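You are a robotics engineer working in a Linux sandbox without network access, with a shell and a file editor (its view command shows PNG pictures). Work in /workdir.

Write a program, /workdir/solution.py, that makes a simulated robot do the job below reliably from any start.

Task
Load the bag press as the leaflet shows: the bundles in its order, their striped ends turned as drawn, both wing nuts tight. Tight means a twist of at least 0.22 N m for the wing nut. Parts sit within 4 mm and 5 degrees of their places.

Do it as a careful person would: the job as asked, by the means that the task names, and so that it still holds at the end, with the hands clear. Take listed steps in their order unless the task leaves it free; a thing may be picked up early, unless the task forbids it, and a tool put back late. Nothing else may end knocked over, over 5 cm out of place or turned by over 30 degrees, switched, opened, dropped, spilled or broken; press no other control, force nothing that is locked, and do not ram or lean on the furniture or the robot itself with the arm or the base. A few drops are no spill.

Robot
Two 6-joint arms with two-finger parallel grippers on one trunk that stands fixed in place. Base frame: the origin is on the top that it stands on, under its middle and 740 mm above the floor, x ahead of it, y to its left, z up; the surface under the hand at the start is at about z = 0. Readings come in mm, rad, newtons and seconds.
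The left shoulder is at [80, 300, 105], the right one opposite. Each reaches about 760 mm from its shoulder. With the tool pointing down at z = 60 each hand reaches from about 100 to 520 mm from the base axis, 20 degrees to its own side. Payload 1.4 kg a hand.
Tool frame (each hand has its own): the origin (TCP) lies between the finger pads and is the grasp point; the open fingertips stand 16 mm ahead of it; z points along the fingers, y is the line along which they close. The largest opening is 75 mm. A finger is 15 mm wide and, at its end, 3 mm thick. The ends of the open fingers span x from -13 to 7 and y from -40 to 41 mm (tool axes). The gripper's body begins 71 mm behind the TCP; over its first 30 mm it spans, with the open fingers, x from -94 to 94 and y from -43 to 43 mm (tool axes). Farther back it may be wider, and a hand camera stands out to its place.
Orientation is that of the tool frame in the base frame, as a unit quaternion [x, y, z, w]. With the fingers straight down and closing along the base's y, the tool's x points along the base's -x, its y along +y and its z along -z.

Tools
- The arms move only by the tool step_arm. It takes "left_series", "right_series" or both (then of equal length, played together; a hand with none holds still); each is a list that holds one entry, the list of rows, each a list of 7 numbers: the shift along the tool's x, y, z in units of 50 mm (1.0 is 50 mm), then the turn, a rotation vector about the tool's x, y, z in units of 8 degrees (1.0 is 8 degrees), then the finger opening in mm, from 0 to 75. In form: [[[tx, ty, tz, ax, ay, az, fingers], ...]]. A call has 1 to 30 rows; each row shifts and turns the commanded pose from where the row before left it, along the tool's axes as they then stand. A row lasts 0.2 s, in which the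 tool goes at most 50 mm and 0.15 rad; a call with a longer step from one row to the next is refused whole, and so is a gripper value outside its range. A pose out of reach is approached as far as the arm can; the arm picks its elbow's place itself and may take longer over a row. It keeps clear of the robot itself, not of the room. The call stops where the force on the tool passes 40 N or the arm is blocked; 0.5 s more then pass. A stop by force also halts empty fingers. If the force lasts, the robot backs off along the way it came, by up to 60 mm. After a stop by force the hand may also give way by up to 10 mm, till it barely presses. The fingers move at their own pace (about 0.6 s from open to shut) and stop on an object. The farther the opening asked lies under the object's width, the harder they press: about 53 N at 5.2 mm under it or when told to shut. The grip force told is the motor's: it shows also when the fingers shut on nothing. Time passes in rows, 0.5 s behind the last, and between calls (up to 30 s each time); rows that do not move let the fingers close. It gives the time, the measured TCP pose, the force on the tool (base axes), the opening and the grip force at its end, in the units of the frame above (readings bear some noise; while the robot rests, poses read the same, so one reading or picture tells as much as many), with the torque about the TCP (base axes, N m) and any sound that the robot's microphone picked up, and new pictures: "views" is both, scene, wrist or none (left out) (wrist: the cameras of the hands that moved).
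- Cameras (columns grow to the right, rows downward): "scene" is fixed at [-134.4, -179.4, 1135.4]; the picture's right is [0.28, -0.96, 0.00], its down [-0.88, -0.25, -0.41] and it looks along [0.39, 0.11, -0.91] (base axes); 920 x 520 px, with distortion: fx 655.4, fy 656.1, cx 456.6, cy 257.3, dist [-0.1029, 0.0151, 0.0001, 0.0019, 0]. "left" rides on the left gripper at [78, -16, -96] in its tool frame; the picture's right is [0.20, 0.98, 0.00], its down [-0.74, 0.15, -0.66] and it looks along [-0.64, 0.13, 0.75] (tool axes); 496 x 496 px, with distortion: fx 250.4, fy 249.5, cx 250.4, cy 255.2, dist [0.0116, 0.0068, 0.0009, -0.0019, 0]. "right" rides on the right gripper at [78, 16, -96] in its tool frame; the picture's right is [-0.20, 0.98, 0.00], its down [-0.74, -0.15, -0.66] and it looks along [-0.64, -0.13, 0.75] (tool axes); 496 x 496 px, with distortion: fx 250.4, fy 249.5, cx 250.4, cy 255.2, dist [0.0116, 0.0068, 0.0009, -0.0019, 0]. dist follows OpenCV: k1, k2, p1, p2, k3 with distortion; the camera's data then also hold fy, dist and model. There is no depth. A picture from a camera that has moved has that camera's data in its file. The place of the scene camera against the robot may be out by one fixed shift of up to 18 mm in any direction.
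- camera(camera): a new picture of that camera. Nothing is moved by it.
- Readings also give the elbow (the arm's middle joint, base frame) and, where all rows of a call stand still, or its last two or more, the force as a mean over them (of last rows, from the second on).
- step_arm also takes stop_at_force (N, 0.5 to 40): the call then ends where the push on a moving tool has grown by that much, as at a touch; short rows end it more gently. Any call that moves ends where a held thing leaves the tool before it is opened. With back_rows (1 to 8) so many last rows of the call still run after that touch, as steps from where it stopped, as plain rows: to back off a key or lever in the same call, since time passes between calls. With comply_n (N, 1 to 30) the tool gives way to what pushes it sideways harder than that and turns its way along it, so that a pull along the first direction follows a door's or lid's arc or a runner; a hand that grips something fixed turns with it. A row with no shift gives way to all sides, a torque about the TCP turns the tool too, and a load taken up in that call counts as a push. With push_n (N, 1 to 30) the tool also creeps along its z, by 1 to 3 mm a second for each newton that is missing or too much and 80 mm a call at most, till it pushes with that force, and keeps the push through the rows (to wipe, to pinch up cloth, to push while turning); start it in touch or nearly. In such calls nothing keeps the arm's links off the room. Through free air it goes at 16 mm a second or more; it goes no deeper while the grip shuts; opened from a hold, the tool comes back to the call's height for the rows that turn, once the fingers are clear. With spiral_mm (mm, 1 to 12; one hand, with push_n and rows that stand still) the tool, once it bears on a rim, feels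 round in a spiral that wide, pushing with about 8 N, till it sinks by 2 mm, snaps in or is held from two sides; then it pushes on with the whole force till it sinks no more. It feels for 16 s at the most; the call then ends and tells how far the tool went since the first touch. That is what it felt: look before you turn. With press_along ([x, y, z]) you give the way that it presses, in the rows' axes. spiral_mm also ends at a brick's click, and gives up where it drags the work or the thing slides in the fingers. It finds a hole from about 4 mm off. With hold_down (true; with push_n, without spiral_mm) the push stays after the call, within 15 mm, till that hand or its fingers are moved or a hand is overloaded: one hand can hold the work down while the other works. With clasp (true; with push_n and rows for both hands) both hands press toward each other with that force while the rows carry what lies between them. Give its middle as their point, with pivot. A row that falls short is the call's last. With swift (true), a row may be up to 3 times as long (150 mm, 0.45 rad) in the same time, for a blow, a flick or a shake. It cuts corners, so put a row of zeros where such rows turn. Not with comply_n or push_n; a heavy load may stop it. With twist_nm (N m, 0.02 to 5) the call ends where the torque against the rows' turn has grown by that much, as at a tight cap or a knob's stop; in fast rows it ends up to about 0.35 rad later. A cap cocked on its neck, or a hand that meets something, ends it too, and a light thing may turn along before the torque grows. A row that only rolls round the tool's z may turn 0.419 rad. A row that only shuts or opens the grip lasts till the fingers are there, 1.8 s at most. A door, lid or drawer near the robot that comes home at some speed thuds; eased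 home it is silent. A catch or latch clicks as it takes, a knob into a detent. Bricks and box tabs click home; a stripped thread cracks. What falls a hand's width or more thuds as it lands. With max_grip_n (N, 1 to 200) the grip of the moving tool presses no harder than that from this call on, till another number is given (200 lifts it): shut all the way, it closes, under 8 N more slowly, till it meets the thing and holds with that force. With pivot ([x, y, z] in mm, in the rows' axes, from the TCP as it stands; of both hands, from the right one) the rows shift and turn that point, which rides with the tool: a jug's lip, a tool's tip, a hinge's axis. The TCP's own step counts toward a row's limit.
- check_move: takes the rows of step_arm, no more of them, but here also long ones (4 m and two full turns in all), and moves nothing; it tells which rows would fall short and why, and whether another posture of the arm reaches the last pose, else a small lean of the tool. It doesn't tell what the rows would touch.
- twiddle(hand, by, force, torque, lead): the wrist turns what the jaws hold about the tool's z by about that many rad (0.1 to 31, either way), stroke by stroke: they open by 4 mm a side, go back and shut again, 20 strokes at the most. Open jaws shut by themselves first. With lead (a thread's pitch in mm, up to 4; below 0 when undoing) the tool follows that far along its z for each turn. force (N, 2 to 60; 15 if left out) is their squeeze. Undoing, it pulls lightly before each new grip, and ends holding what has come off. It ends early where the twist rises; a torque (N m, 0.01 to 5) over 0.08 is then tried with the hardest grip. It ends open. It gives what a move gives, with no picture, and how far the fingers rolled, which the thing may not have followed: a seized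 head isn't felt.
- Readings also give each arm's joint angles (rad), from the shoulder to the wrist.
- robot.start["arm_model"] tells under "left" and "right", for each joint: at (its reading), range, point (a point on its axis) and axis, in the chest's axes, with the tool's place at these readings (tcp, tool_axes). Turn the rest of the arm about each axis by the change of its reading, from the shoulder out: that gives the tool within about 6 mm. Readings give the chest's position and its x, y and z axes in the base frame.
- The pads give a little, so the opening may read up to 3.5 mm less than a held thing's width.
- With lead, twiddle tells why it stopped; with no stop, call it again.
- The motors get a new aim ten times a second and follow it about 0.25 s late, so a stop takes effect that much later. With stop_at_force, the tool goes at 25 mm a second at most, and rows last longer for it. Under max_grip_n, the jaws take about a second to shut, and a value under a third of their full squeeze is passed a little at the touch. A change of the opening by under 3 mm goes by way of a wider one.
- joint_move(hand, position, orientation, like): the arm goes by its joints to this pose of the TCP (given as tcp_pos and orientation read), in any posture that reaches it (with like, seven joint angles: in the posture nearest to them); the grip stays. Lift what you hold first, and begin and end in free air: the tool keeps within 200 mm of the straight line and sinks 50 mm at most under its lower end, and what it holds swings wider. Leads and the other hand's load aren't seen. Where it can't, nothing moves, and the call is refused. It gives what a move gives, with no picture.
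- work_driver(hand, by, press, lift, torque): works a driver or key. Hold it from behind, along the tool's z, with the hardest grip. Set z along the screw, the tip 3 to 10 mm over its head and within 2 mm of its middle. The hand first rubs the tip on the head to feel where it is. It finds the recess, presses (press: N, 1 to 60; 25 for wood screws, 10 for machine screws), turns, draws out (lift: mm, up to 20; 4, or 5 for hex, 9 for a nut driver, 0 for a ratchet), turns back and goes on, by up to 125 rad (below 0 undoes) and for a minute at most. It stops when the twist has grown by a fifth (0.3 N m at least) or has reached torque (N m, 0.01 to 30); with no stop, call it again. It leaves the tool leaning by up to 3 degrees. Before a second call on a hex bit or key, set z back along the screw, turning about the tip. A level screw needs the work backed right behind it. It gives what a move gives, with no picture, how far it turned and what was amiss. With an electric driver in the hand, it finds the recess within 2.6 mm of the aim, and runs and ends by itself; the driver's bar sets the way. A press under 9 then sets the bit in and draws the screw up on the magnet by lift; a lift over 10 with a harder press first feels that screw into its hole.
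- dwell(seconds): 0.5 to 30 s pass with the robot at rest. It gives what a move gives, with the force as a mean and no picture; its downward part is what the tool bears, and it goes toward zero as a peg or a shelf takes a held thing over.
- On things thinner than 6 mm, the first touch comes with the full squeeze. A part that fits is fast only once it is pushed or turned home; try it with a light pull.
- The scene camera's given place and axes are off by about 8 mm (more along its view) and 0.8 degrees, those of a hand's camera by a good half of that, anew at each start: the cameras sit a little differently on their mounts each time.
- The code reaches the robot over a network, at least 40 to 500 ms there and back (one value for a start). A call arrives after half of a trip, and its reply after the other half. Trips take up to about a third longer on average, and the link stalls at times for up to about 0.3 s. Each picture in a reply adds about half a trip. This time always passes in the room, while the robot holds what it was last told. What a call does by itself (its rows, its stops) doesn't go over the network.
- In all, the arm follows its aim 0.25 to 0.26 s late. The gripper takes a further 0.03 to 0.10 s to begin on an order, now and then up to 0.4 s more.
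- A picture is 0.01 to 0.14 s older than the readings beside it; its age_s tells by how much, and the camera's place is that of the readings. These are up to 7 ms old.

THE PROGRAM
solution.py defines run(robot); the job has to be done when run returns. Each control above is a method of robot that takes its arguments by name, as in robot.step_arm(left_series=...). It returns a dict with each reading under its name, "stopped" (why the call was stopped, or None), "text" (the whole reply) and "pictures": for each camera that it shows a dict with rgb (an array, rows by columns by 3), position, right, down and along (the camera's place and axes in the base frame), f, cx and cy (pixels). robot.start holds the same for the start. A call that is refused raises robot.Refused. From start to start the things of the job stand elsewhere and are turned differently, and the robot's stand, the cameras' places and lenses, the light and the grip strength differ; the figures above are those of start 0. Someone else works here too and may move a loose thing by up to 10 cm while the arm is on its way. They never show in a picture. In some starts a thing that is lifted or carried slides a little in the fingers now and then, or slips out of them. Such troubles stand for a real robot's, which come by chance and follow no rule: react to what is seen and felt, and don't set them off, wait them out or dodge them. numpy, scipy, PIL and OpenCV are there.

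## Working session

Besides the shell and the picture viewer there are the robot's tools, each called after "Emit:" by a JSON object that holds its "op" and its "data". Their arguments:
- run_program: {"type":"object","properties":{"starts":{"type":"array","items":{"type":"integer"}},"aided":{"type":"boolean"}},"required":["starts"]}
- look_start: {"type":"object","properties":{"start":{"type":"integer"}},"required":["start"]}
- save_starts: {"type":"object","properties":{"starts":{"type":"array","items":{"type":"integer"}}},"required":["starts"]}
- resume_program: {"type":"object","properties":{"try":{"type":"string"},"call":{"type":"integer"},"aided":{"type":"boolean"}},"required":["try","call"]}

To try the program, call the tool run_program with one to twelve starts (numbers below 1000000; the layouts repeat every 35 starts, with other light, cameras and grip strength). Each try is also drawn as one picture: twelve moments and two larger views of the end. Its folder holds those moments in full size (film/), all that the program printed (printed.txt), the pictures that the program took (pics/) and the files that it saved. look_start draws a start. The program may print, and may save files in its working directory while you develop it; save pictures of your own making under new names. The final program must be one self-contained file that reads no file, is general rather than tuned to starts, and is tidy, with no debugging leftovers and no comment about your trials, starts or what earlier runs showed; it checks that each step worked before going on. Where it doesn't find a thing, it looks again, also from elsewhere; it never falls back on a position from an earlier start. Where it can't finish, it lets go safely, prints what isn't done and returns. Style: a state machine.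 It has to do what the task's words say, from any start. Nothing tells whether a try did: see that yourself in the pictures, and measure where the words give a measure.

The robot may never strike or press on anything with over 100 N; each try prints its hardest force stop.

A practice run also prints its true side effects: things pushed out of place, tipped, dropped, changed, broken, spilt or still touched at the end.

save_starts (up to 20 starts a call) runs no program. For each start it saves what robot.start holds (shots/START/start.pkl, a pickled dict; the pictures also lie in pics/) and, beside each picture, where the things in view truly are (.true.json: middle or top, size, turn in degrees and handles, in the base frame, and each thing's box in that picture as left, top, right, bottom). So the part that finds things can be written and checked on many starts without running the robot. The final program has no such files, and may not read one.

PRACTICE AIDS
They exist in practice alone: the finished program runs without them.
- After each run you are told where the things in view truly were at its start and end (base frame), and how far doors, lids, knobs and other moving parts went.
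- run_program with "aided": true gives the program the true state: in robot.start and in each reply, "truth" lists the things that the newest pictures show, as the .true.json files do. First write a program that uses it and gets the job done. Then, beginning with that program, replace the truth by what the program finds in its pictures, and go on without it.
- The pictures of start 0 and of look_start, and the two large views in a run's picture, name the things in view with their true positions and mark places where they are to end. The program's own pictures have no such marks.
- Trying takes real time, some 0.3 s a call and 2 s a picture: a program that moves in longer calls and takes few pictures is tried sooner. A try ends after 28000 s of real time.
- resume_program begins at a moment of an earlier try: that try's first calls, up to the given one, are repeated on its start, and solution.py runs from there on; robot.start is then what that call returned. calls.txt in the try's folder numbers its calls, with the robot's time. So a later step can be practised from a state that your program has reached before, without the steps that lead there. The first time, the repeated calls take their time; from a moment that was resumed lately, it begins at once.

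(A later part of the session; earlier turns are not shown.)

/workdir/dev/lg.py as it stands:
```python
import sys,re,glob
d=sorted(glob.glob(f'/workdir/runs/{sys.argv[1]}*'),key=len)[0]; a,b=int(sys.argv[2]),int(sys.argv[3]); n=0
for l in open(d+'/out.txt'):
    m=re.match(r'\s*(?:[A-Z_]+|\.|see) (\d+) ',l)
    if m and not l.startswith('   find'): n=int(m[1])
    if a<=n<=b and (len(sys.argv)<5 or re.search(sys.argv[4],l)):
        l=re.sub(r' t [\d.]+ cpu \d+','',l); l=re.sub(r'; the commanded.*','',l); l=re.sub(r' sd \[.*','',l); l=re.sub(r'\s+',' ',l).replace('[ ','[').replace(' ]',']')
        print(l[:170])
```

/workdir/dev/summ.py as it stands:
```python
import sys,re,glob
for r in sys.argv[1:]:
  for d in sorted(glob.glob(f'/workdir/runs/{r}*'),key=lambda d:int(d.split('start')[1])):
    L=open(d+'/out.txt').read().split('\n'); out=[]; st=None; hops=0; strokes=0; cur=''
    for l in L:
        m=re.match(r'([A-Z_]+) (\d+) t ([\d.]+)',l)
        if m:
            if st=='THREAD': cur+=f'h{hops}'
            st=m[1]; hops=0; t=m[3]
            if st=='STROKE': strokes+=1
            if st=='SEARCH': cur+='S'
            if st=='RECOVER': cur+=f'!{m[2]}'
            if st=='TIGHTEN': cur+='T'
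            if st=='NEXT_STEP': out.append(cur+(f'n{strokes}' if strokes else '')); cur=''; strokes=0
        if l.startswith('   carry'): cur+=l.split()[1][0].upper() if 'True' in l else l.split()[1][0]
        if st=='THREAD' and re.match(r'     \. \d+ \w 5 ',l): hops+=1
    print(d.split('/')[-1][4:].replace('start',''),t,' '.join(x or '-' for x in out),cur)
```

Emit:
{"op": "run_program", "data": {"starts": [2037,2034,2030,2032,2035,2039,2040,2047,2050,2053,2059,2062]}}

```text
start 2037: the program ran to its end; ended at 1545 s after 951 calls; force stops 0; side effects: none; picture: runs/049_start2037/film.png
truly, at the start (base frame, mm): orange bundle middle [330.0, 310.0, 10.0], turned -2.0 degrees; press board middle [366.0, -211.0, 5.0], turned -3.0 degrees; purple bundle middle [307.0, 213.0, 10.0], turned -1.0 degrees; press board middle [329.0, -313.0, 5.0], turned 0.0 degrees; pink bundle middle [219.0, 410.0, 10.0], turned 170.0 degrees; top beam middle [233.0, -437.0, 9.0], turned -179.0 degrees; spacer sleeve middle [469.0, 261.0, 15.0], turned 7.0 degrees; spacer sleeve middle [176.0, 166.0, 15.0], turned 125.0 degrees; thick washer middle [415.0, 15.0, 4.0], turned -26.0 degrees; thick washer middle [199.0, -33.0, 4.0], turned 64.0 degrees; wing nut middle [130.0, -48.0, 13.0], turned 180.0 degrees; wing nut middle [248.0, 56.0, 13.0], turned -62.0 degrees; blotting paper ream middle [650.0, 440.0, 15.0], turned -88.0 degrees; leaflet middle [655.0, -69.0, 133.0], turned -93.0 degrees
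truly, at the end (base frame, mm): orange bundle middle [331.0, -1.0, 40.0], turned -90.0 degrees; press board middle [330.0, -1.0, 54.0], turned 90.0 degrees; purple bundle middle [330.0, 1.0, 68.0], turned 90.0 degrees; press board middle [331.0, -1.0, 82.0], turned 90.0 degrees; pink bundle middle [330.0, 0.0, 97.0], turned -90.0 degrees; top beam middle [331.0, 0.0, 116.0], turned -90.0 degrees; spacer sleeve middle [330.0, -115.0, 140.0], turned 7.0 degrees; spacer sleeve middle [330.0, 115.0, 140.0], turned 80.0 degrees; thick washer middle [330.0, -116.0, 158.0], turned -84.0 degrees; thick washer middle [331.0, 115.0, 159.0], turned 23.0 degrees; wing nut middle [330.0, -115.0, 175.0], turned -18.0 degrees; wing nut middle [330.0, 115.0, 176.0], turned 19.0 degrees
The leaflet shows: orange striped to the right, purple striped to the left, pink striped to the right
The press is loaded and both nuts are tight.
t 1545.1 cpu 95

start 2034: the program ran to its end; ended at 1484 s after 977 calls; force stops 0; side effects: none; picture: runs/049_start2034/film.png
truly, at the start (base frame, mm): orange bundle middle [311.0, 312.0, 10.0], turned 8.0 degrees; press board middle [31.0, -172.0, 5.0], turned 176.0 degrees; purple bundle middle [237.0, 213.0, 10.0], turned -2.0 degrees; press board middle [380.0, -318.0, 5.0], turned 7.0 degrees; pink bundle middle [215.0, 474.0, 10.0], turned -109.0 degrees; top beam middle [266.0, -496.0, 9.0], turned -43.0 degrees; spacer sleeve middle [115.0, 67.0, 15.0], turned -55.0 degrees; spacer sleeve middle [358.0, 96.0, 15.0], turned 83.0 degrees; thick washer middle [29.0, 178.0, 4.0], turned -42.0 degrees; thick washer middle [358.0, 13.0, 4.0], turned 175.0 degrees; wing nut middle [51.0, 79.0, 13.0], turned -106.0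 degrees; wing nut middle [346.0, -52.0, 13.0], turned -66.0 degrees; blotting paper ream middle [550.0, 440.0, 15.0], turned -88.0 degrees; leaflet middle [501.0, -46.0, 133.0], turned -90.0 degrees
truly, at the end (base frame, mm): orange bundle middle [230.0, -1.0, 40.0], turned -90.0 degrees; press board middle [231.0, 1.0, 54.0], turned 90.0 degrees; purple bundle middle [231.0, 1.0, 68.0], turned 90.0 degrees; press board middle [231.0, 1.0, 82.0], turned 90.0 degrees; pink bundle middle [229.0, 1.0, 97.0], turned -90.0 degrees; top beam middle [231.0, -1.0, 116.0], turned 90.0 degrees; spacer sleeve middle [230.0, 115.0, 140.0], turned -33.0 degrees; spacer sleeve middle [230.0, -116.0, 140.0], turned 59.0 degrees; thick washer middle [229.0, -115.0, 159.0], turned -42.0 degrees; thick washer middle [231.0, 115.0, 159.0], turned -132.0 degrees; wing nut middle [230.0, 115.0, 176.0], turned -13.0 degrees; wing nut middle [230.0, -115.0, 176.0], turned 174.0 degrees
The leaflet shows: orange striped to the right, purple striped to the left, pink striped to the right
Setback in take: stopped in row 5 (left hand): the held thing left the tool; the commanded pose is now the measured one
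Setback in bring: stopped in row 1 (left hand): the held thing left the tool; the commanded pose is now the measured one
The press is loaded and both nuts are tight.
t 1483.7 cpu 96

start 2030: the program ran to its end; ended at 2980 s after 2505 calls; force stops 0; side effects: none; picture: runs/049_start2030/film.png
truly, at the start (base frame, mm): orange bundle middle [385.0, 299.0, 10.0], turned -3.0 degrees; press board middle [247.0, -235.0, 5.0], turned -179.0 degrees; purple bundle middle [289.0, 188.0, 10.0], turned 12.0 degrees; press board middle [413.0, -356.0, 5.0], turned 6.0 degrees; pink bundle middle [268.0, 394.0, 10.0], turned -168.0 degrees; top beam middle [298.0, -488.0, 9.0], turned -162.0 degrees; spacer sleeve middle [421.0, -54.0, 15.0], turned 66.0 degrees; spacer sleeve middle [412.0, 217.0, 15.0], turned -18.0 degrees; thick washer middle [97.0, -145.0, 4.0], turned -83.0 degrees; thick washer middle [175.0, 31.0, 4.0], turned 167.0 degrees; wing nut middle [211.0, 96.0, 13.0], turned -10.0 degrees; wing nut middle [243.0, -143.0, 13.0], turned 100.0 degrees; blotting paper ream middle [650.0, 440.0, 15.0], turned -88.0 degrees; leaflet middle [595.0, -1.0, 133.0], turned -99.0 degrees
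truly, at the end (base frame, mm): orange bundle middle [327.0, 1.0, 40.0], turned -91.0 degrees; press board middle [329.0, -1.0, 55.0], turned -90.0 degrees; purple bundle middle [321.0, 0.0, 69.0], turned 84.0 degrees; press board middle [288.0, 97.0, 57.0], turned 86.0 degrees; pink bundle middle [268.0, 394.0, 10.0], turned -168.0 degrees; top beam middle [298.0, -488.0, 9.0], turned -162.0 degrees; spacer sleeve middle [388.0, 40.0, 15.0], turned 92.0 degrees; spacer sleeve middle [412.0, 217.0, 15.0], turned -18.0 degrees; thick washer middle [97.0, -145.0, 4.0], turned -83.0 degrees; thick washer middle [175.0, 31.0, 4.0], turned 167.0 degrees; wing nut middle [211.0, 96.0, 13.0], turned -10.0 degrees; wing nut middle [243.0, -143.0, 13.0], turned 100.0 degrees
The leaflet shows: orange striped to the right, purple striped to the left, pink striped to the right
Setback in take: stopped in row 5 (left hand): the held thing left the tool; the commanded pose is now the measured one
Setback in thread: the arm fell short
Setback in thread: the board does not go onto the rods
Setback in thread: the board does not go onto the rods
Setback in thread: the board does not go onto the rods
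Setback in thread: the board does not go onto the rods
Setback in thread: a pose is out of reach
Setback in thread: the board does not go onto the rods
Setback in thread: the board does not go onto the rods
Setback in thread: the board does not go onto the rods
Setback in thread: the board does not go onto the rods
Setback in thread: a pose is out of reach
Setback in bring: the arm fell short
Setback in bring: the arm fell short
Not done: fit the board, fit the pink bundle, fit the beam, fit the left sleeve, fit the right sleeve, fit the left washer, fit the right washer, fit the left nut, fit the right nut, tighten the nuts
t 2980.1 cpu 279

start 2032: the program ran to its end; ended at 1412 s after 932 calls; force stops 0; side effects: none; picture: runs/049_start2032/film.png
truly, at the start (base frame, mm): orange bundle middle [346.0, 320.0, 10.0], turned -11.0 degrees; press board middle [218.0, -192.0, 5.0], turned 173.0 degrees; purple bundle middle [309.0, 216.0, 10.0], turned 4.0 degrees; press board middle [455.0, -294.0, 5.0], turned 7.0 degrees; pink bundle middle [330.0, 470.0, 10.0], turned -12.0 degrees; top beam middle [283.0, -445.0, 9.0], turned 29.0 degrees; spacer sleeve middle [476.0, 231.0, 15.0], turned 154.0 degrees; spacer sleeve middle [386.0, -52.0, 15.0], turned 147.0 degrees; thick washer middle [430.0, 148.0, 4.0], turned 82.0 degrees; thick washer middle [148.0, -74.0, 4.0], turned 29.0 degrees; wing nut middle [472.0, -19.0, 13.0], turned -107.0 degrees; wing nut middle [228.0, 102.0, 13.0], turned -82.0 degrees; blotting paper ream middle [650.0, 440.0, 15.0], turned -88.0 degrees; leaflet middle [616.0, 4.0, 133.0], turned -91.0 degrees
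truly, at the end (base frame, mm): orange bundle middle [329.0, 0.0, 40.0], turned -90.0 degrees; press board middle [330.0, -1.0, 54.0], turned -90.0 degrees; purple bundle middle [331.0, 0.0, 68.0], turned 90.0 degrees; press board middle [330.0, 0.0, 82.0], turned 90.0 degrees; pink bundle middle [332.0, 0.0, 97.0], turned -90.0 degrees; top beam middle [330.0, 0.0, 116.0], turned 90.0 degrees; spacer sleeve middle [331.0, 115.0, 140.0], turned -179.0 degrees; spacer sleeve middle [330.0, -115.0, 139.0], turned -166.0 degrees; thick washer middle [331.0, 116.0, 159.0], turned 132.0 degrees; thick washer middle [331.0, -115.0, 158.0], turned -30.0 degrees; wing nut middle [330.0, -115.0, 175.0], turned 143.0 degrees; wing nut middle [330.0, 115.0, 176.0], turned -2.0 degrees
The leaflet shows: orange striped to the right, purple striped to the left, pink striped to the right
The press is loaded and both nuts are tight.
t 1411.8 cpu 83

start 2035: the program ran to its end; ended at 1629 s after 911 calls; force stops 0; side effects: none; picture: runs/049_start2035/film.png
truly, at the start (base frame, mm): orange bundle middle [362.0, 188.0, 10.0], turned -144.0 degrees; press board middle [256.0, -268.0, 5.0], turned 6.0 degrees; purple bundle middle [84.0, 133.0, 10.0], turned 12.0 degrees; press board middle [227.0, -403.0, 5.0], turned -9.0 degrees; pink bundle middle [304.0, 355.0, 10.0], turned -178.0 degrees; top beam middle [249.0, -550.0, 9.0], turned -13.0 degrees; spacer sleeve middle [362.0, -126.0, 15.0], turned 90.0 degrees; spacer sleeve middle [96.0, -110.0, 15.0], turned -156.0 degrees; thick washer middle [404.0, -82.0, 4.0], turned -92.0 degrees; thick washer middle [167.0, -155.0, 4.0], turned 158.0 degrees; wing nut middle [390.0, 70.0, 13.0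], turned 62.0 degrees; wing nut middle [450.0, -190.0, 13.0], turned 25.0 degrees; blotting paper ream middle [600.0, 390.0, 15.0], turned -88.0 degrees; leaflet middle [603.0, -20.0, 133.0], turned -90.0 degrees
truly, at the end (base frame, mm): orange bundle middle [280.0, -51.0, 40.0], turned -90.0 degrees; press board middle [281.0, -49.0, 54.0], turned 90.0 degrees; purple bundle middle [281.0, -50.0, 68.0], turned 90.0 degrees; press board middle [280.0, -51.0, 82.0], turned 90.0 degrees; pink bundle middle [281.0, -50.0, 97.0], turned -90.0 degrees; top beam middle [280.0, -50.0, 116.0], turned 90.0 degrees; spacer sleeve middle [281.0, 65.0, 140.0], turned 107.0 degrees; spacer sleeve middle [281.0, -165.0, 140.0], turned -140.0 degrees; thick washer middle [281.0, 66.0, 159.0], turned -91.0 degrees; thick washer middle [281.0, -165.0, 159.0], turned 65.0 degrees; wing nut middle [280.0, 65.0, 176.0], turned -25.0 degrees; wing nut middle [280.0, -165.0, 176.0], turned -12.0 degrees
The leaflet shows: orange striped to the right, purple striped to the left, pink striped to the right
The press is loaded and both nuts are tight.
t 1628.4 cpu 83

start 2039: the program ran to its end; ended at 1741 s after 980 calls; force stops 0; side effects: none; picture: runs/049_start2039/film.png
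truly, at the start (base frame, mm): orange bundle middle [333.0, 264.0, 10.0], turned -177.0 degrees; press board middle [349.0, -310.0, 5.0], turned 0.0 degrees; purple bundle middle [344.0, 163.0, 10.0], turned 6.0 degrees; press board middle [347.0, -411.0, 5.0], turned -2.0 degrees; pink bundle middle [150.0, 149.0, 10.0], turned 74.0 degrees; top beam middle [339.0, -562.0, 9.0], turned -9.0 degrees; spacer sleeve middle [160.0, -25.0, 15.0], turned 69.0 degrees; spacer sleeve middle [453.0, -191.0, 15.0], turned 84.0 degrees; thick washer middle [439.0, -136.0, 4.0], turned 102.0 degrees; thick washer middle [223.0, -209.0, 4.0], turned 113.0 degrees; wing nut middle [502.0, 123.0, 13.0], turned -99.0 degrees; wing nut middle [210.0, -46.0, 13.0], turned -78.0 degrees; blotting paper ream middle [650.0, 340.0, 15.0], turned -88.0 degrees; leaflet middle [650.0, -96.0, 133.0], turned -95.0 degrees
truly, at the end (base frame, mm): orange bundle middle [331.0, -101.0, 40.0], turned -89.0 degrees; press board middle [331.0, -100.0, 54.0], turned 90.0 degrees; purple bundle middle [330.0, -98.0, 68.0], turned 90.0 degrees; press board middle [331.0, -99.0, 82.0], turned 90.0 degrees; pink bundle middle [331.0, -99.0, 97.0], turned -91.0 degrees; top beam middle [330.0, -101.0, 116.0], turned 90.0 degrees; spacer sleeve middle [329.0, -215.0, 139.0], turned -14.0 degrees; spacer sleeve middle [330.0, 15.0, 140.0], turned 48.0 degrees; thick washer middle [331.0, 15.0, 159.0], turned 58.0 degrees; thick washer middle [331.0, -215.0, 158.0], turned -155.0 degrees; wing nut middle [330.0, -215.0, 175.0], turned 138.0 degrees; wing nut middle [330.0, 15.0, 176.0], turned -16.0 degrees
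The leaflet shows: orange striped to the right, purple striped to the left, pink striped to the right
Setback in descend: the hand does not get down to the part
The press is loaded and both nuts are tight.
t 1741.2 cpu 101

start 2040: the program ran to its end; ended at 1700 s after 952 calls; force stops 0; side effects: none; picture: runs/049_start2040/film.png
truly, at the start (base frame, mm): orange bundle middle [252.0, 363.0, 10.0], turned 174.0 degrees; press board middle [395.0, -62.0, 5.0], turned 89.0 degrees; purple bundle middle [266.0, 267.0, 10.0], turned -5.0 degrees; press board middle [274.0, -307.0, 5.0], turned -4.0 degrees; pink bundle middle [421.0, 546.0, 10.0], turned -86.0 degrees; top beam middle [322.0, -410.0, 9.0], turned -172.0 degrees; spacer sleeve middle [456.0, 120.0, 15.0], turned -162.0 degrees; spacer sleeve middle [197.0, 149.0, 15.0], turned 157.0 degrees; thick washer middle [112.0, -109.0, 4.0], turned -59.0 degrees; thick washer middle [467.0, -186.0, 4.0], turned -9.0 degrees; wing nut middle [464.0, 240.0, 13.0], turned 100.0 degrees; wing nut middle [75.0, 56.0, 13.0], turned 70.0 degrees; blotting paper ream middle [600.0, 490.0, 15.0], turned -88.0 degrees; leaflet middle [599.0, 60.0, 133.0], turned -91.0 degrees
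truly, at the end (base frame, mm): orange bundle middle [281.0, 49.0, 40.0], turned -90.0 degrees; press board middle [281.0, 50.0, 54.0], turned 90.0 degrees; purple bundle middle [282.0, 50.0, 68.0], turned 90.0 degrees; press board middle [281.0, 50.0, 82.0], turned 90.0 degrees; pink bundle middle [281.0, 50.0, 97.0], turned -90.0 degrees; top beam middle [281.0, 50.0, 116.0], turned -90.0 degrees; spacer sleeve middle [280.0, -65.0, 139.0], turned -144.0 degrees; spacer sleeve middle [281.0, 165.0, 140.0], turned 103.0 degrees; thick washer middle [281.0, 165.0, 159.0], turned 23.0 degrees; thick washer middle [281.0, -64.0, 158.0], turned 92.0 degrees; wing nut middle [280.0, 165.0, 176.0], turned 180.0 degrees; wing nut middle [280.0, -65.0, 175.0], turned 65.0 degrees
The leaflet shows: orange striped to the right, purple striped to the left, pink striped to the right
The press is loaded and both nuts are tight.
t 1699.9 cpu 90

start 2047: the program ran to its end; ended at 1560 s after 999 calls; force stops 0; side effects: none; picture: runs/049_start2047/film.png
truly, at the start (base frame, mm): orange bundle middle [276.0, 167.0, 10.0], turned -70.0 degrees; press board middle [363.0, -306.0, 5.0], turned -11.0 degrees; purple bundle middle [94.0, -15.0, 10.0], turned 87.0 degrees; press board middle [239.0, -433.0, 5.0], turned 1.0 degrees; pink bundle middle [419.0, 392.0, 10.0], turned 76.0 degrees; top beam middle [271.0, -525.0, 9.0], turned 177.0 degrees; spacer sleeve middle [239.0, -20.0, 15.0], turned 33.0 degrees; spacer sleeve middle [517.0, -103.0, 15.0], turned 61.0 degrees; thick washer middle [200.0, -73.0, 4.0], turned 115.0 degrees; thick washer middle [451.0, -97.0, 4.0], turned 15.0 degrees; wing nut middle [390.0, 259.0, 13.0],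 turned -26.0 degrees; wing nut middle [449.0, 124.0, 13.0], turned 76.0 degrees; blotting paper ream middle [650.0, 340.0, 15.0], turned -88.0 degrees; leaflet middle [656.0, -96.0, 133.0], turned -90.0 degrees
truly, at the end (base frame, mm): orange bundle middle [331.0, -100.0, 40.0], turned -91.0 degrees; press board middle [330.0, -100.0, 54.0], turned 90.0 degrees; purple bundle middle [330.0, -98.0, 68.0], turned 90.0 degrees; press board middle [330.0, -99.0, 82.0], turned 90.0 degrees; pink bundle middle [331.0, -100.0, 97.0], turned -90.0 degrees; top beam middle [331.0, -99.0, 116.0], turned -90.0 degrees; spacer sleeve middle [331.0, 15.0, 140.0], turned -31.0 degrees; spacer sleeve middle [330.0, -215.0, 139.0], turned 16.0 degrees; thick washer middle [331.0, 15.0, 159.0], turned 74.0 degrees; thick washer middle [331.0, -216.0, 158.0], turned -59.0 degrees; wing nut middle [330.0, -215.0, 175.0], turned 122.0 degrees; wing nut middle [330.0, 15.0, 176.0], turned 80.0 degrees
The leaflet shows: orange striped to the right, purple striped to the left, pink striped to the right
Setback in lower: the arm fell short
The press is loaded and both nuts are tight.
t 1560.3 cpu 94

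start 2050: the program ran to its end; ended at 1435 s after 839 calls; force stops 0; side effects: none; picture: runs/049_start2050/film.png
truly, at the start (base frame, mm): orange bundle middle [273.0, 380.0, 10.0], turned -15.0 degrees; press board middle [253.0, -132.0, 5.0], turned -2.0 degrees; purple bundle middle [468.0, 245.0, 10.0], turned 59.0 degrees; press board middle [418.0, -234.0, 5.0], turned 179.0 degrees; pink bundle middle [275.0, 565.0, 10.0], turned 163.0 degrees; top beam middle [354.0, -352.0, 9.0], turned 166.0 degrees; spacer sleeve middle [424.0, 19.0, 15.0], turned 89.0 degrees; spacer sleeve middle [429.0, 64.0, 15.0], turned -48.0 degrees; thick washer middle [105.0, 132.0, 4.0], turned 89.0 degrees; thick washer middle [170.0, 55.0, 4.0], turned 154.0 degrees; wing nut middle [483.0, -8.0, 13.0], turned -104.0 degrees; wing nut middle [501.0, -126.0, 13.0], turned 77.0 degrees; leaflet middle [653.0, 108.0, 133.0], turned -89.0 degrees; blotting paper ream middle [650.0, 540.0, 15.0], turned -88.0 degrees
truly, at the end (base frame, mm): orange bundle middle [330.0, 100.0, 40.0], turned -90.0 degrees; press board middle [331.0, 100.0, 54.0], turned -90.0 degrees; purple bundle middle [330.0, 101.0, 68.0], turned 90.0 degrees; press board middle [331.0, 101.0, 82.0], turned -90.0 degrees; pink bundle middle [330.0, 100.0, 97.0], turned -90.0 degrees; top beam middle [331.0, 101.0, 116.0], turned -90.0 degrees; spacer sleeve middle [330.0, -15.0, 139.0], turned 47.0 degrees; spacer sleeve middle [330.0, 215.0, 140.0], turned 1.0 degrees; thick washer middle [330.0, -16.0, 158.0], turned 35.0 degrees; thick washer middle [331.0, 215.0, 159.0], turned -166.0 degrees; wing nut middle [330.0, 215.0, 176.0], turned 20.0 degrees; wing nut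 middle [330.0, -15.0, 175.0], turned -26.0 degrees
The leaflet shows: orange striped to the right, purple striped to the left, pink striped to the right
The press is loaded and both nuts are tight.
t 1435.0 cpu 75

start 2053: the program ran to its end; ended at 1354 s after 914 calls; force stops 0; side effects: none; picture: runs/049_start2053/film.png
truly, at the start (base frame, mm): orange bundle middle [108.0, 464.0, 10.0], turned -37.0 degrees; press board middle [334.0, -32.0, 5.0], turned -3.0 degrees; purple bundle middle [343.0, 508.0, 10.0], turned 83.0 degrees; press board middle [294.0, -140.0, 5.0], turned 8.0 degrees; pink bundle middle [280.0, 667.0, 10.0], turned -4.0 degrees; top beam middle [334.0, -275.0, 9.0], turned -16.0 degrees; spacer sleeve middle [221.0, 241.0, 15.0], turned 90.0 degrees; spacer sleeve middle [230.0, 130.0, 15.0], turned 152.0 degrees; thick washer middle [439.0, 176.0, 4.0], turned -175.0 degrees; thick washer middle [251.0, 184.0, 4.0], turned 12.0 degrees; wing nut middle [511.0, 429.0, 13.0], turned 103.0 degrees; wing nut middle [443.0, 285.0, 13.0], turned -45.0 degrees; leaflet middle [634.0, 107.0, 133.0], turned -97.0 degrees; blotting paper ream middle [650.0, 640.0, 15.0], turned -88.0 degrees
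truly, at the end (base frame, mm): orange bundle middle [329.0, 201.0, 40.0], turned -90.0 degrees; press board middle [330.0, 199.0, 54.0], turned -90.0 degrees; purple bundle middle [331.0, 200.0, 68.0], turned 90.0 degrees; press board middle [330.0, 201.0, 82.0], turned -90.0 degrees; pink bundle middle [330.0, 200.0, 97.0], turned -89.0 degrees; top beam middle [330.0, 200.0, 116.0], turned 90.0 degrees; spacer sleeve middle [330.0, 86.0, 140.0], turned -170.0 degrees; thick washer middle [331.0, 84.0, 159.0], turned 72.0 degrees; thick washer middle [331.0, 315.0, 159.0], turned -74.0 degrees; wing nut middle [330.0, 85.0, 176.0], turned -90.0 degrees; wing nut middle [330.0, 315.0, 176.0], turned 51.0 degrees
The leaflet shows: orange striped to the right, purple striped to the left, pink striped to the right
Setback in take: stopped in row 5 (right hand): the held thing left the tool; the commanded pose is now the measured one
The press is loaded and both nuts are tight.
t 1353.6 cpu 84

start 2059: the program ran to its end; ended at 917 s after 603 calls; force stops 0; side effects: none; picture: runs/049_start2059/film.png
truly, at the start (base frame, mm): orange bundle middle [252.0, 398.0, 10.0], turned 9.0 degrees; press board middle [263.0, -122.0, 5.0], turned 5.0 degrees; purple bundle middle [363.0, 282.0, 10.0], turned -18.0 degrees; press board middle [330.0, -209.0, 5.0], turned 2.0 degrees; pink bundle middle [302.0, 565.0, 10.0], turned -173.0 degrees; top beam middle [426.0, -316.0, 9.0], turned 2.0 degrees; spacer sleeve middle [139.0, -48.0, 15.0], turned 60.0 degrees; spacer sleeve middle [381.0, 61.0, 15.0], turned -75.0 degrees; thick washer middle [167.0, 266.0, 4.0], turned -148.0 degrees; thick washer middle [193.0, 29.0, 4.0], turned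 -38.0 degrees; wing nut middle [455.0, 109.0, 13.0], turned -23.0 degrees; wing nut middle [459.0, -83.0, 13.0], turned 112.0 degrees; leaflet middle [607.0, 68.0, 133.0], turned -91.0 degrees; blotting paper ream middle [600.0, 540.0, 15.0], turned -88.0 degrees
truly, at the end (base frame, mm): orange bundle middle [281.0, 99.0, 40.0], turned -90.0 degrees; press board middle [279.0, 101.0, 54.0], turned -90.0 degrees; purple bundle middle [280.0, 100.0, 69.0], turned 90.0 degrees; press board middle [281.0, 99.0, 83.0], turned 90.0 degrees; pink bundle middle [280.0, 100.0, 98.0], turned -90.0 degrees; top beam middle [280.0, 101.0, 117.0], turned 90.0 degrees; spacer sleeve middle [280.0, -15.0, 141.0], turned 95.0 degrees; spacer sleeve middle [281.0, 214.0, 141.0], turned 2.0 degrees; thick washer middle [281.0, 215.0, 160.0], turned -150.0 degrees; wing nut middle [455.0, 109.0, 13.0], turned -23.0 degrees; wing nut middle [459.0, -83.0, 13.0], turned 112.0 degrees
The leaflet shows: orange striped to the right, purple striped to the left, pink striped to the right
Setback in take: stopped in row 5 (right hand): the held thing left the tool; the commanded pose is now the measured one
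Setback in bring: stopped in row 1 (left hand): the held thing left the tool; the commanded pose is now the measured one
Not done: fit the right washer, fit the left nut, fit the right nut, tighten the nuts
t 916.5 cpu 79

start 2062: the program ran to its end; ended at 1806 s after 1205 calls; force stops 0; side effects: none; picture: runs/049_start2062/film.png
truly, at the start (base frame, mm): orange bundle middle [264.0, 247.0, 10.0], turned 165.0 degrees; press board middle [373.0, -231.0, 5.0], turned 5.0 degrees; purple bundle middle [455.0, 168.0, 10.0], turned -51.0 degrees; press board middle [371.0, -329.0, 5.0], turned 0.0 degrees; pink bundle middle [365.0, 452.0, 10.0], turned 97.0 degrees; top beam middle [307.0, -434.0, 9.0], turned 166.0 degrees; spacer sleeve middle [44.0, -82.0, 15.0], turned 157.0 degrees; spacer sleeve middle [231.0, -113.0, 15.0], turned 29.0 degrees; thick washer middle [269.0, 44.0, 4.0], turned -116.0 degrees; thick washer middle [89.0, 10.0, 4.0], turned -87.0 degrees; wing nut middle [176.0, 24.0, 13.0], turned 66.0 degrees; wing nut middle [499.0, -108.0, 13.0], turned -53.0 degrees; blotting paper ream middle [650.0, 440.0, 15.0], turned -88.0 degrees; leaflet middle [658.0, -21.0, 133.0], turned -90.0 degrees
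truly, at the end (base frame, mm): orange bundle middle [331.0, -1.0, 40.0], turned -90.0 degrees; press board middle [331.0, 1.0, 54.0], turned 90.0 degrees; purple bundle middle [332.0, -1.0, 68.0], turned 90.0 degrees; press board middle [331.0, 0.0, 82.0], turned 90.0 degrees; pink bundle middle [333.0, -1.0, 97.0], turned -90.0 degrees; top beam middle [330.0, 1.0, 116.0], turned -90.0 degrees; spacer sleeve middle [331.0, -115.0, 140.0], turned 24.0 degrees; spacer sleeve middle [331.0, 115.0, 140.0], turned 87.0 degrees; thick washer middle [331.0, 115.0, 159.0], turned -8.0 degrees; thick washer middle [331.0, -115.0, 158.0], turned -128.0 degrees; wing nut middle [330.0, 115.0, 176.0], turned 180.0 degrees; wing nut middle [330.0, -115.0, 176.0], turned -25.0 degrees
The leaflet shows: orange striped to the right, purple striped to the left, pink striped to the right
Setback in thread: the beam does not go onto the rods
The press is loaded and both nuts are tight.
t 1806.0 cpu 112
```

```bash
cd /workdir; python dev/summ.py 049_ | cut -c1-200; python dev/lg.py 049_start2059 500 700 '^(\s+find|[A-Z]|\s+see.*was|\s+carry|\s+UNSEEN|\s+SLID)' | cut -c1-150 | tail -62
```

```text
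2030 2963.2 - L Rh4 l!165SlL Rh0!261h18!469Rh18!706Rh18!944Rh18!1166Rh19!1358Rh18!1591Rh18!1818Rh18!2043Rh18!2279Rh18!2495!2498
2032 1406.6 - L Rh4 lL Rh5 L Rh4 rLh4 Rh4 Lh2 Rh2 Lh2 Rh1 Tn24 Tn23 Tn1 
2034 1477.8 - L Rh4 l!176SlL Rh4 lL Rh4 Lh4 Rh4 Lh2 lL!588SLh3 LLh1 Rh1 Tn24 Tn23 Tn1 
2035 1622.4 - lL Rh4 L Rh4 lL Rh4 Lh4 Rh4 Lh2 Rh2 Lh1 Rh1 Tn24 Tn23 Tn1 
2037 1539.4 - L Rh5 lLL Rh7 lL Rh4 Lh4 Lh4 Lh2 SRh2 Lh1 Rh1 Tn24 Tn23 Tn1 
2039 1736.3 - lL Rh4 rRR Rh4 rR Rh4 Rh5 SRh4 Rh2 Rh2 Lh1 R!665SRh1 Tn24 Tn23 Tn1 
2040 1694.7 - lL Lh4 lL Rh6 lL Rh4 Lh4 Lh4 Lh2 SRh2 Lh1 Lh1 Tn24 Tn23 Tn1 
2047 1555.5 - R Rh4 lR Rh4 LL!347L Rh4 Lh4 RRh4 Rh2 Rh2 Rh2 lRh1 Tn24 Tn23 Tn1 
2050 1429.6 - L Lh4 L Rh5 L Rh4 Lh4 Rh5 Lh2 Lh3 Lh1 Rh1 Tn24 Tn18 Tn1 
2053 1348.8 - lL Lh4 L Lh7 L RR!378SRh5 Lh4 Lh4 Lh2 Lh2 Lh1 Lh1 Tn19 Tn23 Tn1 
2059 907.7 - L Lh4 lL Rh7 lL R!348SRh4 Lh4 Lh4 L!519SLh2 SSSSSSSSSS
2062 1800.1 - lL Rh4 lL Rh4 L RRh18!585Rh4 Lh4 Rh4 rLh2 Rh2 Lh1 Rh3 Tn24 Tn23 Tn1 
SEARCH 560 
 find washer 1 None 
 find washer 1 [155.5 267.5] 
EXAMINE 565 
 find washer 0 None 
PLAN 565 
SEARCH 565 
 find washer 1 None 
 find washer 1 [155.5 267.6] 
EXAMINE 569 
 find washer 0 None 
PLAN 569 
SEARCH 569 
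 find washer 1 None 
 find washer 1 [155.3 267.3] 
EXAMINE 573 
 find washer 0 None 
PLAN 573 
SEARCH 573 
 find washer 1 None 
 find washer 1 [155.5 267.7] 
EXAMINE 577 
 find washer 0 None 
PLAN 577 
SEARCH 577 
 find washer 1 None 
 find washer 1 [155.6 267.4] 
EXAMINE 581 
 find washer 0 None 
PLAN 581 
SEARCH 581 
 find washer 1 None 
 find washer 1 [155.5 267.5] 
EXAMINE 585 
 find washer 0 None 
PLAN 585 
SEARCH 585 
 find washer 1 None 
 find washer 1 [155.6 267.6] 
EXAMINE 589 
 find washer 0 None 
PLAN 589 
SEARCH 589 
 find washer 1 None 
 find washer 1 [155.6 267.5] 
EXAMINE 593 
 find washer 0 None 
PLAN 593 
SEARCH 593 
 find washer 1 None 
 find washer 1 [155.6 267.6] 
EXAMINE 597 
 find washer 0 None 
PLAN 597 
SEARCH 597 
 find washer 1 None 
 find washer 1 [155.4 267.4] 
EXAMINE 601 
 find washer 0 None 
PLAN 601 
GIVE_UP 601 
PRINT Not done: fit the right washer, fit the left nut, fit the right nut, tighten the nuts 
```

```bash
cd /workdir && python dev/lg.py 049_start2030 200 900 '^(APPROACH|TAKE|BRING|THREAD|LOWER|RELEASE|INSPECT|SEARCH|RECOVER|PRINT|\s+carry|\s+SLID|\s+UNSEEN)' | cut -c1-130 | head -60
```

```text
TAKE 206 purple bundle [389. 455.4 -0.] rel [-459.9 66.9 -0. 0. 0.1 30.8] 
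BRING 210 purple bundle [389.2 454.4 53.2] rel [-459. 67.2 53.2 0.1 0.7 30.] 
LOWER 215 purple bundle [319.9 -5.1 183.8] rel [1.1 1.6 183.8 -0.1 0.7 -179.] 
RELEASE 226 purple bundle [318.4 -4.6 58.8] rel [0.5 0.2 58.8 -0.2 0.1 179.] 
INSPECT 230 purple bundle [318.3 -5.2 58.9] rel [1.3 0.1 58.9 -0.1 -0. -179.] 
APPROACH 233 board [399.4 -362.6 -0.] rel [358.1 84. -0.1 0. 0. 95.4] 
 carry right True [-54.8 0. -19.4 0. -27.9 0.] [318.2 -3.9 79.] roll -0 
TAKE 245 board [400. -362.9 -0.] rel [358.3 84.9 -0.1 0. 0. 95.4] 
BRING 249 board [397.3 -361.3 52.7] rel [356.7 82.1 52.6 -0.3 0.3 95.6] 
 SLID 251 [-2.7 0.2 -1.3 -0.1 -1.3 -0.1] 
THREAD 255 board [319.6 -4.4 188.1] rel [0.6 1.5 188. -0.9 0.9 -179.] 
PRINT Setback in thread: the arm fell short 
RECOVER 261 board [320.6 -0.5 182.9] rel [-3.4 2.4 182.8 -1.1 0.9 -178.9] 
BRING 263 board [320.4 -0.7 183.2] rel [-3.1 2.3 183.2 -0.8 0.7 -179.] 
THREAD 269 board [307.8 -10.3 184.2] rel [6.5 -10.2 184.2 -0.5 2.7 178.6] 
 SLID 281 [-3.4 0.1 2.3 0. 1.5 -0.1] 
PRINT Setback in thread: the board does not go onto the rods 
RECOVER 469 board [314.5 -2.2 173.4] rel [-1.6 -3.6 173.3 -1.3 0.2 -179.] 
BRING 471 board [315.9 -1.1 180.8] rel [-2.7 -2.2 180.8 -1.4 0.4 -178.9] 
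LOWER 474 board [397.1 -362.6 55.2] rel [358.1 82. 55.1 -0.5 0.7 95.4] 
RELEASE 476 board [397.9 -362.6 0.4] rel [358.1 82.8 0.3 0.2 -0.4 95.3] 
APPROACH 480 board [397.9 -362.7 0.1] rel [358.2 82.8 -0. 0. -0. 95.1] 
 carry right True [-54.8 0. -19.4 0. -27.9 0.] [318.1 -3.8 79.] roll -0 
TAKE 492 board [395.7 -363. 0.1] rel [358.5 80.7 -0. 0.1 -0.1 95.2] 
BRING 496 board [394.1 -364.6 54.5] rel [360.1 79. 54.4 -0.2 0.2 95.4] 
THREAD 502 board [312.7 -9.6 180.4] rel [5.9 -5.3 180.3 -3. 1.5 178.9] 
PRINT Setback in thread: the board does not go onto the rods 
RECOVER 706 board [314. -0.9 173.8] rel [-2.8 -4. 173.8 -0.9 0.5 -179.] 
BRING 708 board [315.3 -0.3 180.8] rel [-3.4 -2.7 180.7 0.9 -0.3 179.] 
LOWER 711 board [391.6 -362.5 55.4] rel [358.1 76.6 55.3 -1. 0.3 95.6] 
RELEASE 713 board [395.8 -364.3 -0.4] rel [359.9 80.8 -0.5 -0.4 -0.4 95.3] 
APPROACH 717 board [395.8 -364.1 0.1] rel [359.6 80.9 -0. 0. -0. 95.2] 
 carry right True [-54.8 0. -19.4 0. -27.9 0.] [317.9 -3.8 79.] roll -0 
TAKE 728 board [394.4 -363.8 0.1] rel [359.3 79.4 -0. 0.1 -0. 95.5] 
BRING 732 board [393.1 -363. 52.3] rel [358.5 78.1 52.2 -0.4 0.1 95.4] 
THREAD 738 board [317.9 -4.4 182.9] rel [0.6 -0. 182.8 -0.9 -0.1 179.] 
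```

```bash
cd /workdir && python dev/lg.py 049_start2030 246 312 | cut -c1-150; python dev/lg.py 049_start2030 738 775 | cut -c1-150
```

```text
 . 246 r 4 at [454.7 -357.1 19.] lag [-0.8 1.8 0.2] F [-4. 0. 0.1] Mz -0.04 w 52.8 
 . 247 r 5 at [398.3 -361.3 52.8] lag [-1.6 1.6 -2.3] F [0.4 -0.7 -4.] Mz 0.07 w 52.8 
 see 248 right 2 boa(424,0.88,0.00) [-0.6 0.3 0.1 -0.1 0. 0.2] 
 see 249 scene 12 ora?(98,0.41,0.00) [0. -0. 0. -0. -0. -0.] 
BRING 249 board [397.3 -361.3 52.7] rel [356.7 82.1 52.6 -0.3 0.3 95.6] 
 . 250 r 6 at [317.2 -5.2 215.3] lag [0.3 -0.6 1.4] F [-4.8 -4.5 -4.7] Mz 0.01 w 52.8 
 SLID 251 [-2.7 0.2 -1.3 -0.1 -1.3 -0.1] 
 see 251 right 3 boa(418,0.86,0.00) [-0.6 -0. -0. -0. 0. -0.] 
 see 252 scene 7 pur?(59,0.29,0.00) boa!(24,0.00,1.00) boa?(78,0.47,0.00) [0. -0. -0. 0. 0. 0.] 
 . 253 r 2 at [318.9 -4.4 187.4] lag [0.3 -0.8 5.1] F [-2.5 -5.5 3.1] Mz 0.05 w 52.8 
 see 254 right 3 boa(415,0.88,0.00) [-0.1 -0. 0.7 -0. 0.2 0.] 
 see 255 scene 7 pur?(36,0.38,0.00) boa!(27,0.00,0.86) boa?(68,0.49,0.00) [-0. 0. 0. -0. -0. 0.] 
THREAD 255 board [319.6 -4.4 188.1] rel [0.6 1.5 188. -0.9 0.9 -179.] 
 . 256 r 3 at [320.1 -2.4 186.8] lag [2. 1.1 4.9] F [-3.2 -7.2 1.9] Mz 0.06 w 52.8 
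 . 257 r 2 at [319.8 -2.5 186.8] lag [3.9 2.2 9.2] F [-2.7 -7.3 8.1] Mz 0.16 w 52.8 
 . 258 r 3 at [322.2 0.8 183.4] lag [8.1 6.7 10.4] F [3.5 -1.8 15.1] Mz 0.06 w 52.8 
 . 259 r 3 at [322.1 0.4 183.1] lag [12.2 10.7 11.] F [2.1 0.9 14.2] Mz -0.01 w 52.8 
 . 260 r 3 at [321. -0.7 183.2] lag [15.4 13.7 11.3] F [3.4 1.6 13.5] Mz -0.04 w 52.8 
 . 261 r 2 at [320.6 -0.5 182.9] lag [18. 16.9 11.5] F [-0.7 -3.1 7.1] Mz -0.05 w 52.8 
PRINT Setback in thread: the arm fell short 
RECOVER 261 board [320.6 -0.5 182.9] rel [-3.4 2.4 182.8 -1.1 0.9 -178.9] 
 . 263 r 1 at [320.4 -0.7 183.2] lag [-0. -0.2 -0.] F [-0.6 -4.1 5.2] Mz -0.05 w 52.8 
BRING 263 board [320.4 -0.7 183.2] rel [-3.1 2.3 183.2 -0.8 0.7 -179.] 
 . 264 r 2 at [311. -7. 199.6] lag [-3.6 -0.1 -16.] F [-4.9 -5.1 -6.9] Mz -0.04 w 52.8 
 see 265 right 3 boa(413,0.84,0.00) [0.4 0. 0.5 0. 0.2 0.] 
 see 266 scene 7 pur?(44,0.40,0.00) boa!(28,0.00,0.86) boa?(65,0.46,0.00) [-0. 0. 0. -0. 0. 0.] 
 . 267 r 2 at [307.9 -10.3 184.6] lag [-8.3 -6. 1.] F [1.1 -0.7 14.6] Mz -0.02 w 52.8 
 see 268 right 3 boa(403,0.85,0.00) [0. 0.1 -0.6 -0. -0.2 -0.1] 
 see 269 scene 8 [-0. -0. 0. -0. -0. 0.] 
THREAD 269 board [307.8 -10.3 184.2] rel [6.5 -10.2 184.2 -0.5 2.7 178.6] 
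 . 270 r 5 at [308.1 -9.4 184.2] lag [-8.6 -5.3 0.6] F [-0.3 -2.7 11.4] Mz 0.01 w 52.8 
 . 271 r 4 at [316.5 -5.1 179.8] lag [-5.4 -3.5 -3.1] F [1.1 0. 11.4] Mz 0.05 w 52.8 
 . 272 r 2 at [317.4 -3.6 180.6] lag [-5.8 -3. -6.1] F [1.8 0.4 5.9] Mz 0.05 w 52.8 
 . 273 r 3 at [318. -4.1 180.4] lag [-5.6 -3.1 -8.8] F [3.6 3.3 7.1] Mz 0.09 w 52.8 
 . 274 r 3 at [317.4 -4.1 181.9] lag [-5.3 -3.1 -10.2] F [-3. -4.3 -4.1] Mz 0.08 w 52.8 
 . 275 r 2 at [317.7 -4.6 182.5] lag [-4.7 -3.5 -11.1] F [1.3 1.2 0.5] Mz 0.04 w 52.8 
 . 276 r 2 at [317.6 -4.8 183.] lag [-4.2 -4.3 -11.2] F [-2.9 -3.3 -3.8] Mz 0.02 w 52.8 
 . 277 r 4 at [317.2 -4. 181.3] lag [-4.4 -4. -10.] F [5.1 4.9 6.3] Mz 0.01 w 52.8 
 . 278 r 3 at [316.6 -3.9 180.2] lag [-5.2 -4. -8.5] F [2.2 3.8 6.5] Mz 0.03 w 52.8 
 . 279 r 2 at [317.2 -4. 179.2] lag [-5.2 -4.2 -6.5] F [0. -1.1 4.4] Mz 0.03 w 52.8 
 . 280 r 5 at [319.8 -2.3 174.6] lag [-3.3 -2.9 -0.8] F [-1.2 -3.6 11.5] Mz -0.03 w 52.8 
 SLID 281 [-3.4 0.1 2.3 0. 1.5 -0.1] 
 see 281 right 3 boa(420,0.89,0.00) [-1.1 -0. -0. 0.1 -0.1 0.] 
 see 282 scene 7 boa!(27,0.00,1.00) boa?(65,0.46,0.00) [-0. 0. 0. -0. -0. 0.] 
 . 283 r 3 at [316.8 -3.7 178.7] lag [1.2 0.3 -4.7] F [-2.9 -5.8 -0.8] Mz -0.01 w 52.8 
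 . 284 r 2 at [312.2 -4.1 180.9] lag [-1.5 0.6 -6.8] F [-1.6 -2.1 -2.8] Mz -0.05 w 52.8 
 . 285 r 2 at [313.1 -6.4 181.3] lag [-3.6 -1.8 -9.1] F [4.1 4.6 3.6] Mz -0.09 w 52.8 
 . 286 r 2 at [314.2 -5.8 184.1] lag [-4.9 -3.5 -8.6] F [-3.7 -4.4 -4.2] Mz 0.0 w 52.8 
 . 287 r 3 at [314.3 -5.4 181.5] lag [-6.6 -4.8 -10.8] F [0.8 -1.5 -2.1] Mz 0.0 w 52.8 
 . 288 r 2 at [316.9 -3.7 182.7] lag [-5.6 -4.6 -11.3] F [3.5 4.3 3.5] Mz 0.0 w 52.8 
 . 289 r 2 at [317. -3.7 182.6] lag [-4.6 -4.4 -11.6] F [0.1 1.3 -0.7] Mz 0.01 w 52.8 
 . 290 r 3 at [315.1 -4.2 180.5] lag [-5.7 -4.9 -10.7] F [4.5 5.2 3.4] Mz 0.01 w 52.8 
 . 291 r 2 at [316. -4. 180.2] lag [-5.1 -5. -9.] F [-3. -3.4 -4.1] Mz -0.03 w 52.8 
 . 292 r 2 at [316.1 -3.9 178.6] lag [-5. -5.1 -7.7] F [3.8 4.5 6.2] Mz -0.04 w 52.8 
 . 293 r 5 at [315.7 -2.9 175.5] lag [-5.7 -4.3 -1.5] F [0.6 -1.7 13.9] Mz 0.0 w 52.8 
 see 294 right 3 boa(413,0.82,0.00) [0.7 0. 1. -0. 0.3 -0.] 
 see 295 scene 7 pur?(23,0.00,0.00) boa?(49,0.48,0.00) [-0. 0. 0. -0. -0. 0.] 
 . 296 r 3 at [315.7 -1.9 178.4] lag [-1. 3.5 -4.] F [-5. -5.5 -0.7] Mz 0.02 w 52.8 
 . 297 r 3 at [316. -3.5 180.1] lag [-1.7 4.2 -4.] F [4.6 4.1 4.5] Mz -0.01 w 52.8 
 . 298 r 2 at [316. -7. 182.9] lag [-2.1 2.9 -4.6] F [3.2 4.8 3.8] Mz 0.01 w 52.8 
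 . 299 r 2 at [315.8 -7.1 182.6] lag [-2.7 1.5 -5.4] F [3.8 5.2 4.3] Mz -0.01 w 52.8 
 . 300 r 2 at [315.9 -8.4 184.2] lag [-3.2 -1.1 -5.1] F [-3.2 -4.6 -4.1] Mz 0.0 w 52.8 
 . 301 r 3 at [317. -7.5 183.5] lag [-3.2 -2.9 -5.1] F [1. -0.1 0.7] Mz -0.03 w 52.8 
 . 302 r 2 at [317.7 -6.8 183.4] lag [-2.5 -4. -4.8] F [-4.1 -5.2 -3.5] Mz 0.04 w 52.8 
 . 303 r 4 at [318.4 -4. 179.5] lag [-1.5 -2.1 -4.8] F [3. 4.3 4.1] Mz -0.02 w 52.8 
 . 304 r 2 at [318.1 -3.5 178.7] lag [-1.1 -0.7 -3.8] F [3.8 4.7 6.7] Mz 0.01 w 52.8 
 . 305 r 2 at [317.8 -3.2 178.1] lag [-0.9 0.6 -2.1] F [2.5 2.8 6.2] Mz 0.05 w 52.8 
 . 306 r 5 at [318. -3.3 175.4] lag [-0.9 0.4 4.2] F [0.2 -0.7 13.5] Mz 0.02 w 52.8 
 see 307 right 3 boa(408,0.81,0.00) [0.8 -0. 0.9 -0. 0.3 -0.] 
 see 308 scene 7 pur?(23,0.00,0.00) boa?(62,0.43,0.00) [-0. -0. 0. -0. -0. 0.] 
 . 309 r 3 at [317.6 -2.7 180.1] lag [-1.2 2.8 -2.6] F [-4.3 -4.7 -3.2] Mz 0.02 w 52.8 
 . 310 r 3 at [317.2 -6.4 182.4] lag [-2.2 1.6 -3.1] F [-4.3 -4.4 -3.1] Mz 0.02 w 52.8 
 . 311 r 2 at [317.2 -6.4 182.1] lag [-3.3 0.8 -4.3] F [3.7 4.4 3.9] Mz 0.01 w 52.8 
 . 312 r 2 at [317.5 -8.7 183.3] lag [-4.2 -2.1 -4.6] F [-5.3 -4.8 -4.6] Mz 0.03 w 52.8 
 see 738 scene 7 pur?(32,0.29,0.00) boa?(68,0.44,0.00) [0. -0. -0. 0. 0. 0.] 
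THREAD 738 board [317.9 -4.4 182.9] rel [0.6 -0. 182.8 -0.9 -0.1 179.] 
 . 739 r 3 at [317.8 -3.2 182.] lag [0.1 0.8 -1.3] F [-1.8 -2.3 -4.] Mz 0.04 w 52.8 
 . 740 r 2 at [318.7 -4.5 182.7] lag [1.2 0.1 -1.8] F [3.6 5.5 3.1] Mz -0.01 w 52.8 
 . 741 r 2 at [318.1 -3.6 183.3] lag [1.7 0.2 -1.3] F [-1.6 -1.8 -2.5] Mz 0.03 w 52.8 
 . 742 r 2 at [317.3 -4.1 184.4] lag [1.5 -0.2 0.4] F [-5.6 -4.8 -5.5] Mz 0.0 w 52.8 
 . 743 r 2 at [316.6 -3.5 183.2] lag [0.4 0.2 0.6] F [-0.2 -0.9 0.3] Mz 0.02 w 52.8 
 . 744 r 2 at [316.6 -4.1 180.2] lag [-0.5 0. -2.5] F [6.3 6.9 2.9] Mz 0.09 w 52.8 
 . 745 r 2 at [317.9 -3.2 183.3] lag [-0.3 0.5 -1.9] F [-0.6 -0.7 -1.5] Mz 0.02 w 52.8 
 . 746 r 3 at [318.1 -5. 179.8] lag [0.2 -0.9 -2.5] F [4. 4.1 3.4] Mz 0.0 w 52.8 
 . 747 r 2 at [318. -3.7 178.5] lag [0.3 -0.3 -2.4] F [2.9 4.4 2.2] Mz 0.01 w 52.8 
 . 748 r 3 at [317.9 -3.7 178.5] lag [0.5 -0.3 -0.9] F [3.5 3.9 3.] Mz 0.0 w 52.8 
 . 749 r 5 at [317.5 -3. 173.] lag [-0.3 0.2 3.] F [3.4 1.9 6.7] Mz -0.06 w 52.8 
 see 750 right 3 boa(419,0.88,0.00) [-0.1 0. -0.1 -0. -0. -0.] 
 see 751 scene 7 boa?(62,0.49,0.00) [0. -0. -0. 0. 0. 0.] 
 . 752 r 3 at [316.2 -3.5 182.] lag [0.5 0.2 -0.9] F [-3.5 -5.3 -5.5] Mz 0.03 w 52.8 
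 . 753 r 3 at [316.8 -3.5 183.5] lag [1.6 0.6 1.9] F [-3.3 -5.2 -4.3] Mz 0.0 w 52.8 
 . 754 r 3 at [315.4 -4.3 181.6] lag [1.3 0.3 0.1] F [2.1 3.3 2.] Mz 0.01 w 52.8 
 . 755 r 2 at [314.7 -4. 182.3] lag [0.7 0.2 -0.9] F [6.2 5.8 4.1] Mz -0.02 w 52.8 
 . 756 r 2 at [314.8 -3.7 182.5] lag [0.2 0.3 -1.5] F [-1. -0.9 -2.7] Mz 0.02 w 52.8 
 . 757 r 2 at [315.6 -3.8 183.1] lag [0.3 0.2 -1.4] F [-0.8 -1.7 -3.9] Mz 0.01 w 52.8 
 . 758 r 3 at [316. -4.1 181.] lag [0.4 -0.1 -0.3] F [-4.1 -4.8 -5.] Mz -0.02 w 52.8 
 . 759 r 3 at [315.6 -4.3 178.5] lag [0.2 -0.4 -0.9] F [3.3 3. 2.7] Mz -0.05 w 52.8 
 . 760 r 3 at [315.5 -3.7 177.5] lag [0.2 -0. -0.5] F [-0.1 0.4 0.8] Mz 0.01 w 52.8 
 . 761 r 5 at [315.8 -1.3 172.9] lag [0.2 2. 3.4] F [3. 2.2 7.5] Mz 0.02 w 52.8 
 see 762 right 3 boa(419,0.86,0.00) [0.1 0. -0.1 0. -0.1 -0.] 
 see 763 scene 7 boa?(56,0.48,0.00) [-0. 0. 0. -0. 0. 0.] 
 . 764 r 4 at [315.7 -4.9 182.7] lag [-0.9 0.5 -0.1] F [-5. -5.7 -5.6] Mz 0.03 w 52.8 
 . 765 r 2 at [317.1 -4.8 183.6] lag [-0.2 1.3 0.6] F [-4.4 -4. -4.5] Mz -0.01 w 52.8 
 . 766 r 3 at [316.7 -5.6 182.4] lag [0.1 1.3 -0.5] F [2.8 2.9 1.1] Mz -0.03 w 52.8 
 . 767 r 3 at [315.6 -6.4 182.2] lag [-0.7 0.4 -1.4] F [0.4 -0.3 -1.2] Mz 0.0 w 52.8 
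 . 768 r 3 at [318. -5.1 183.6] lag [0.6 0.7 -0.6] F [-3. -2. -2.5] Mz -0.01 w 52.8 
 . 769 r 2 at [317. -5.2 183.6] lag [0.9 0.9 0.] F [-1.9 -0.5 -0.6] Mz -0.01 w 52.8 
 . 770 r 2 at [317. -5. 182.8] lag [1.4 1.4 -0.2] F [-4.9 -3.6 -4.4] Mz 0.05 w 52.8 
 . 771 r 4 at [315.2 -6.6 177.6] lag [-0.1 0.2 -2.9] F [4.9 4.6 2.3] Mz 0.03 w 52.8 
 . 772 r 2 at [315.5 -5.9 178.5] lag [-0.7 0.3 -2.] F [3.3 4.1 2.5] Mz 0.01 w 52.8 
 . 773 r 3 at [315.8 -5.4 177.3] lag [-1. 0.4 -1.6] F [3.9 4.5 2.6] Mz 0.02 w 52.8 
 . 774 r 5 at [315.9 -5.3 172.9] lag [-0.8 0.3 2.2] F [2.6 2.1 6.4] Mz -0.01 w 52.8 
 see 775 right 3 boa(421,0.84,0.00) [-0.3 0. -0.1 -0. -0.1 -0.] 
```

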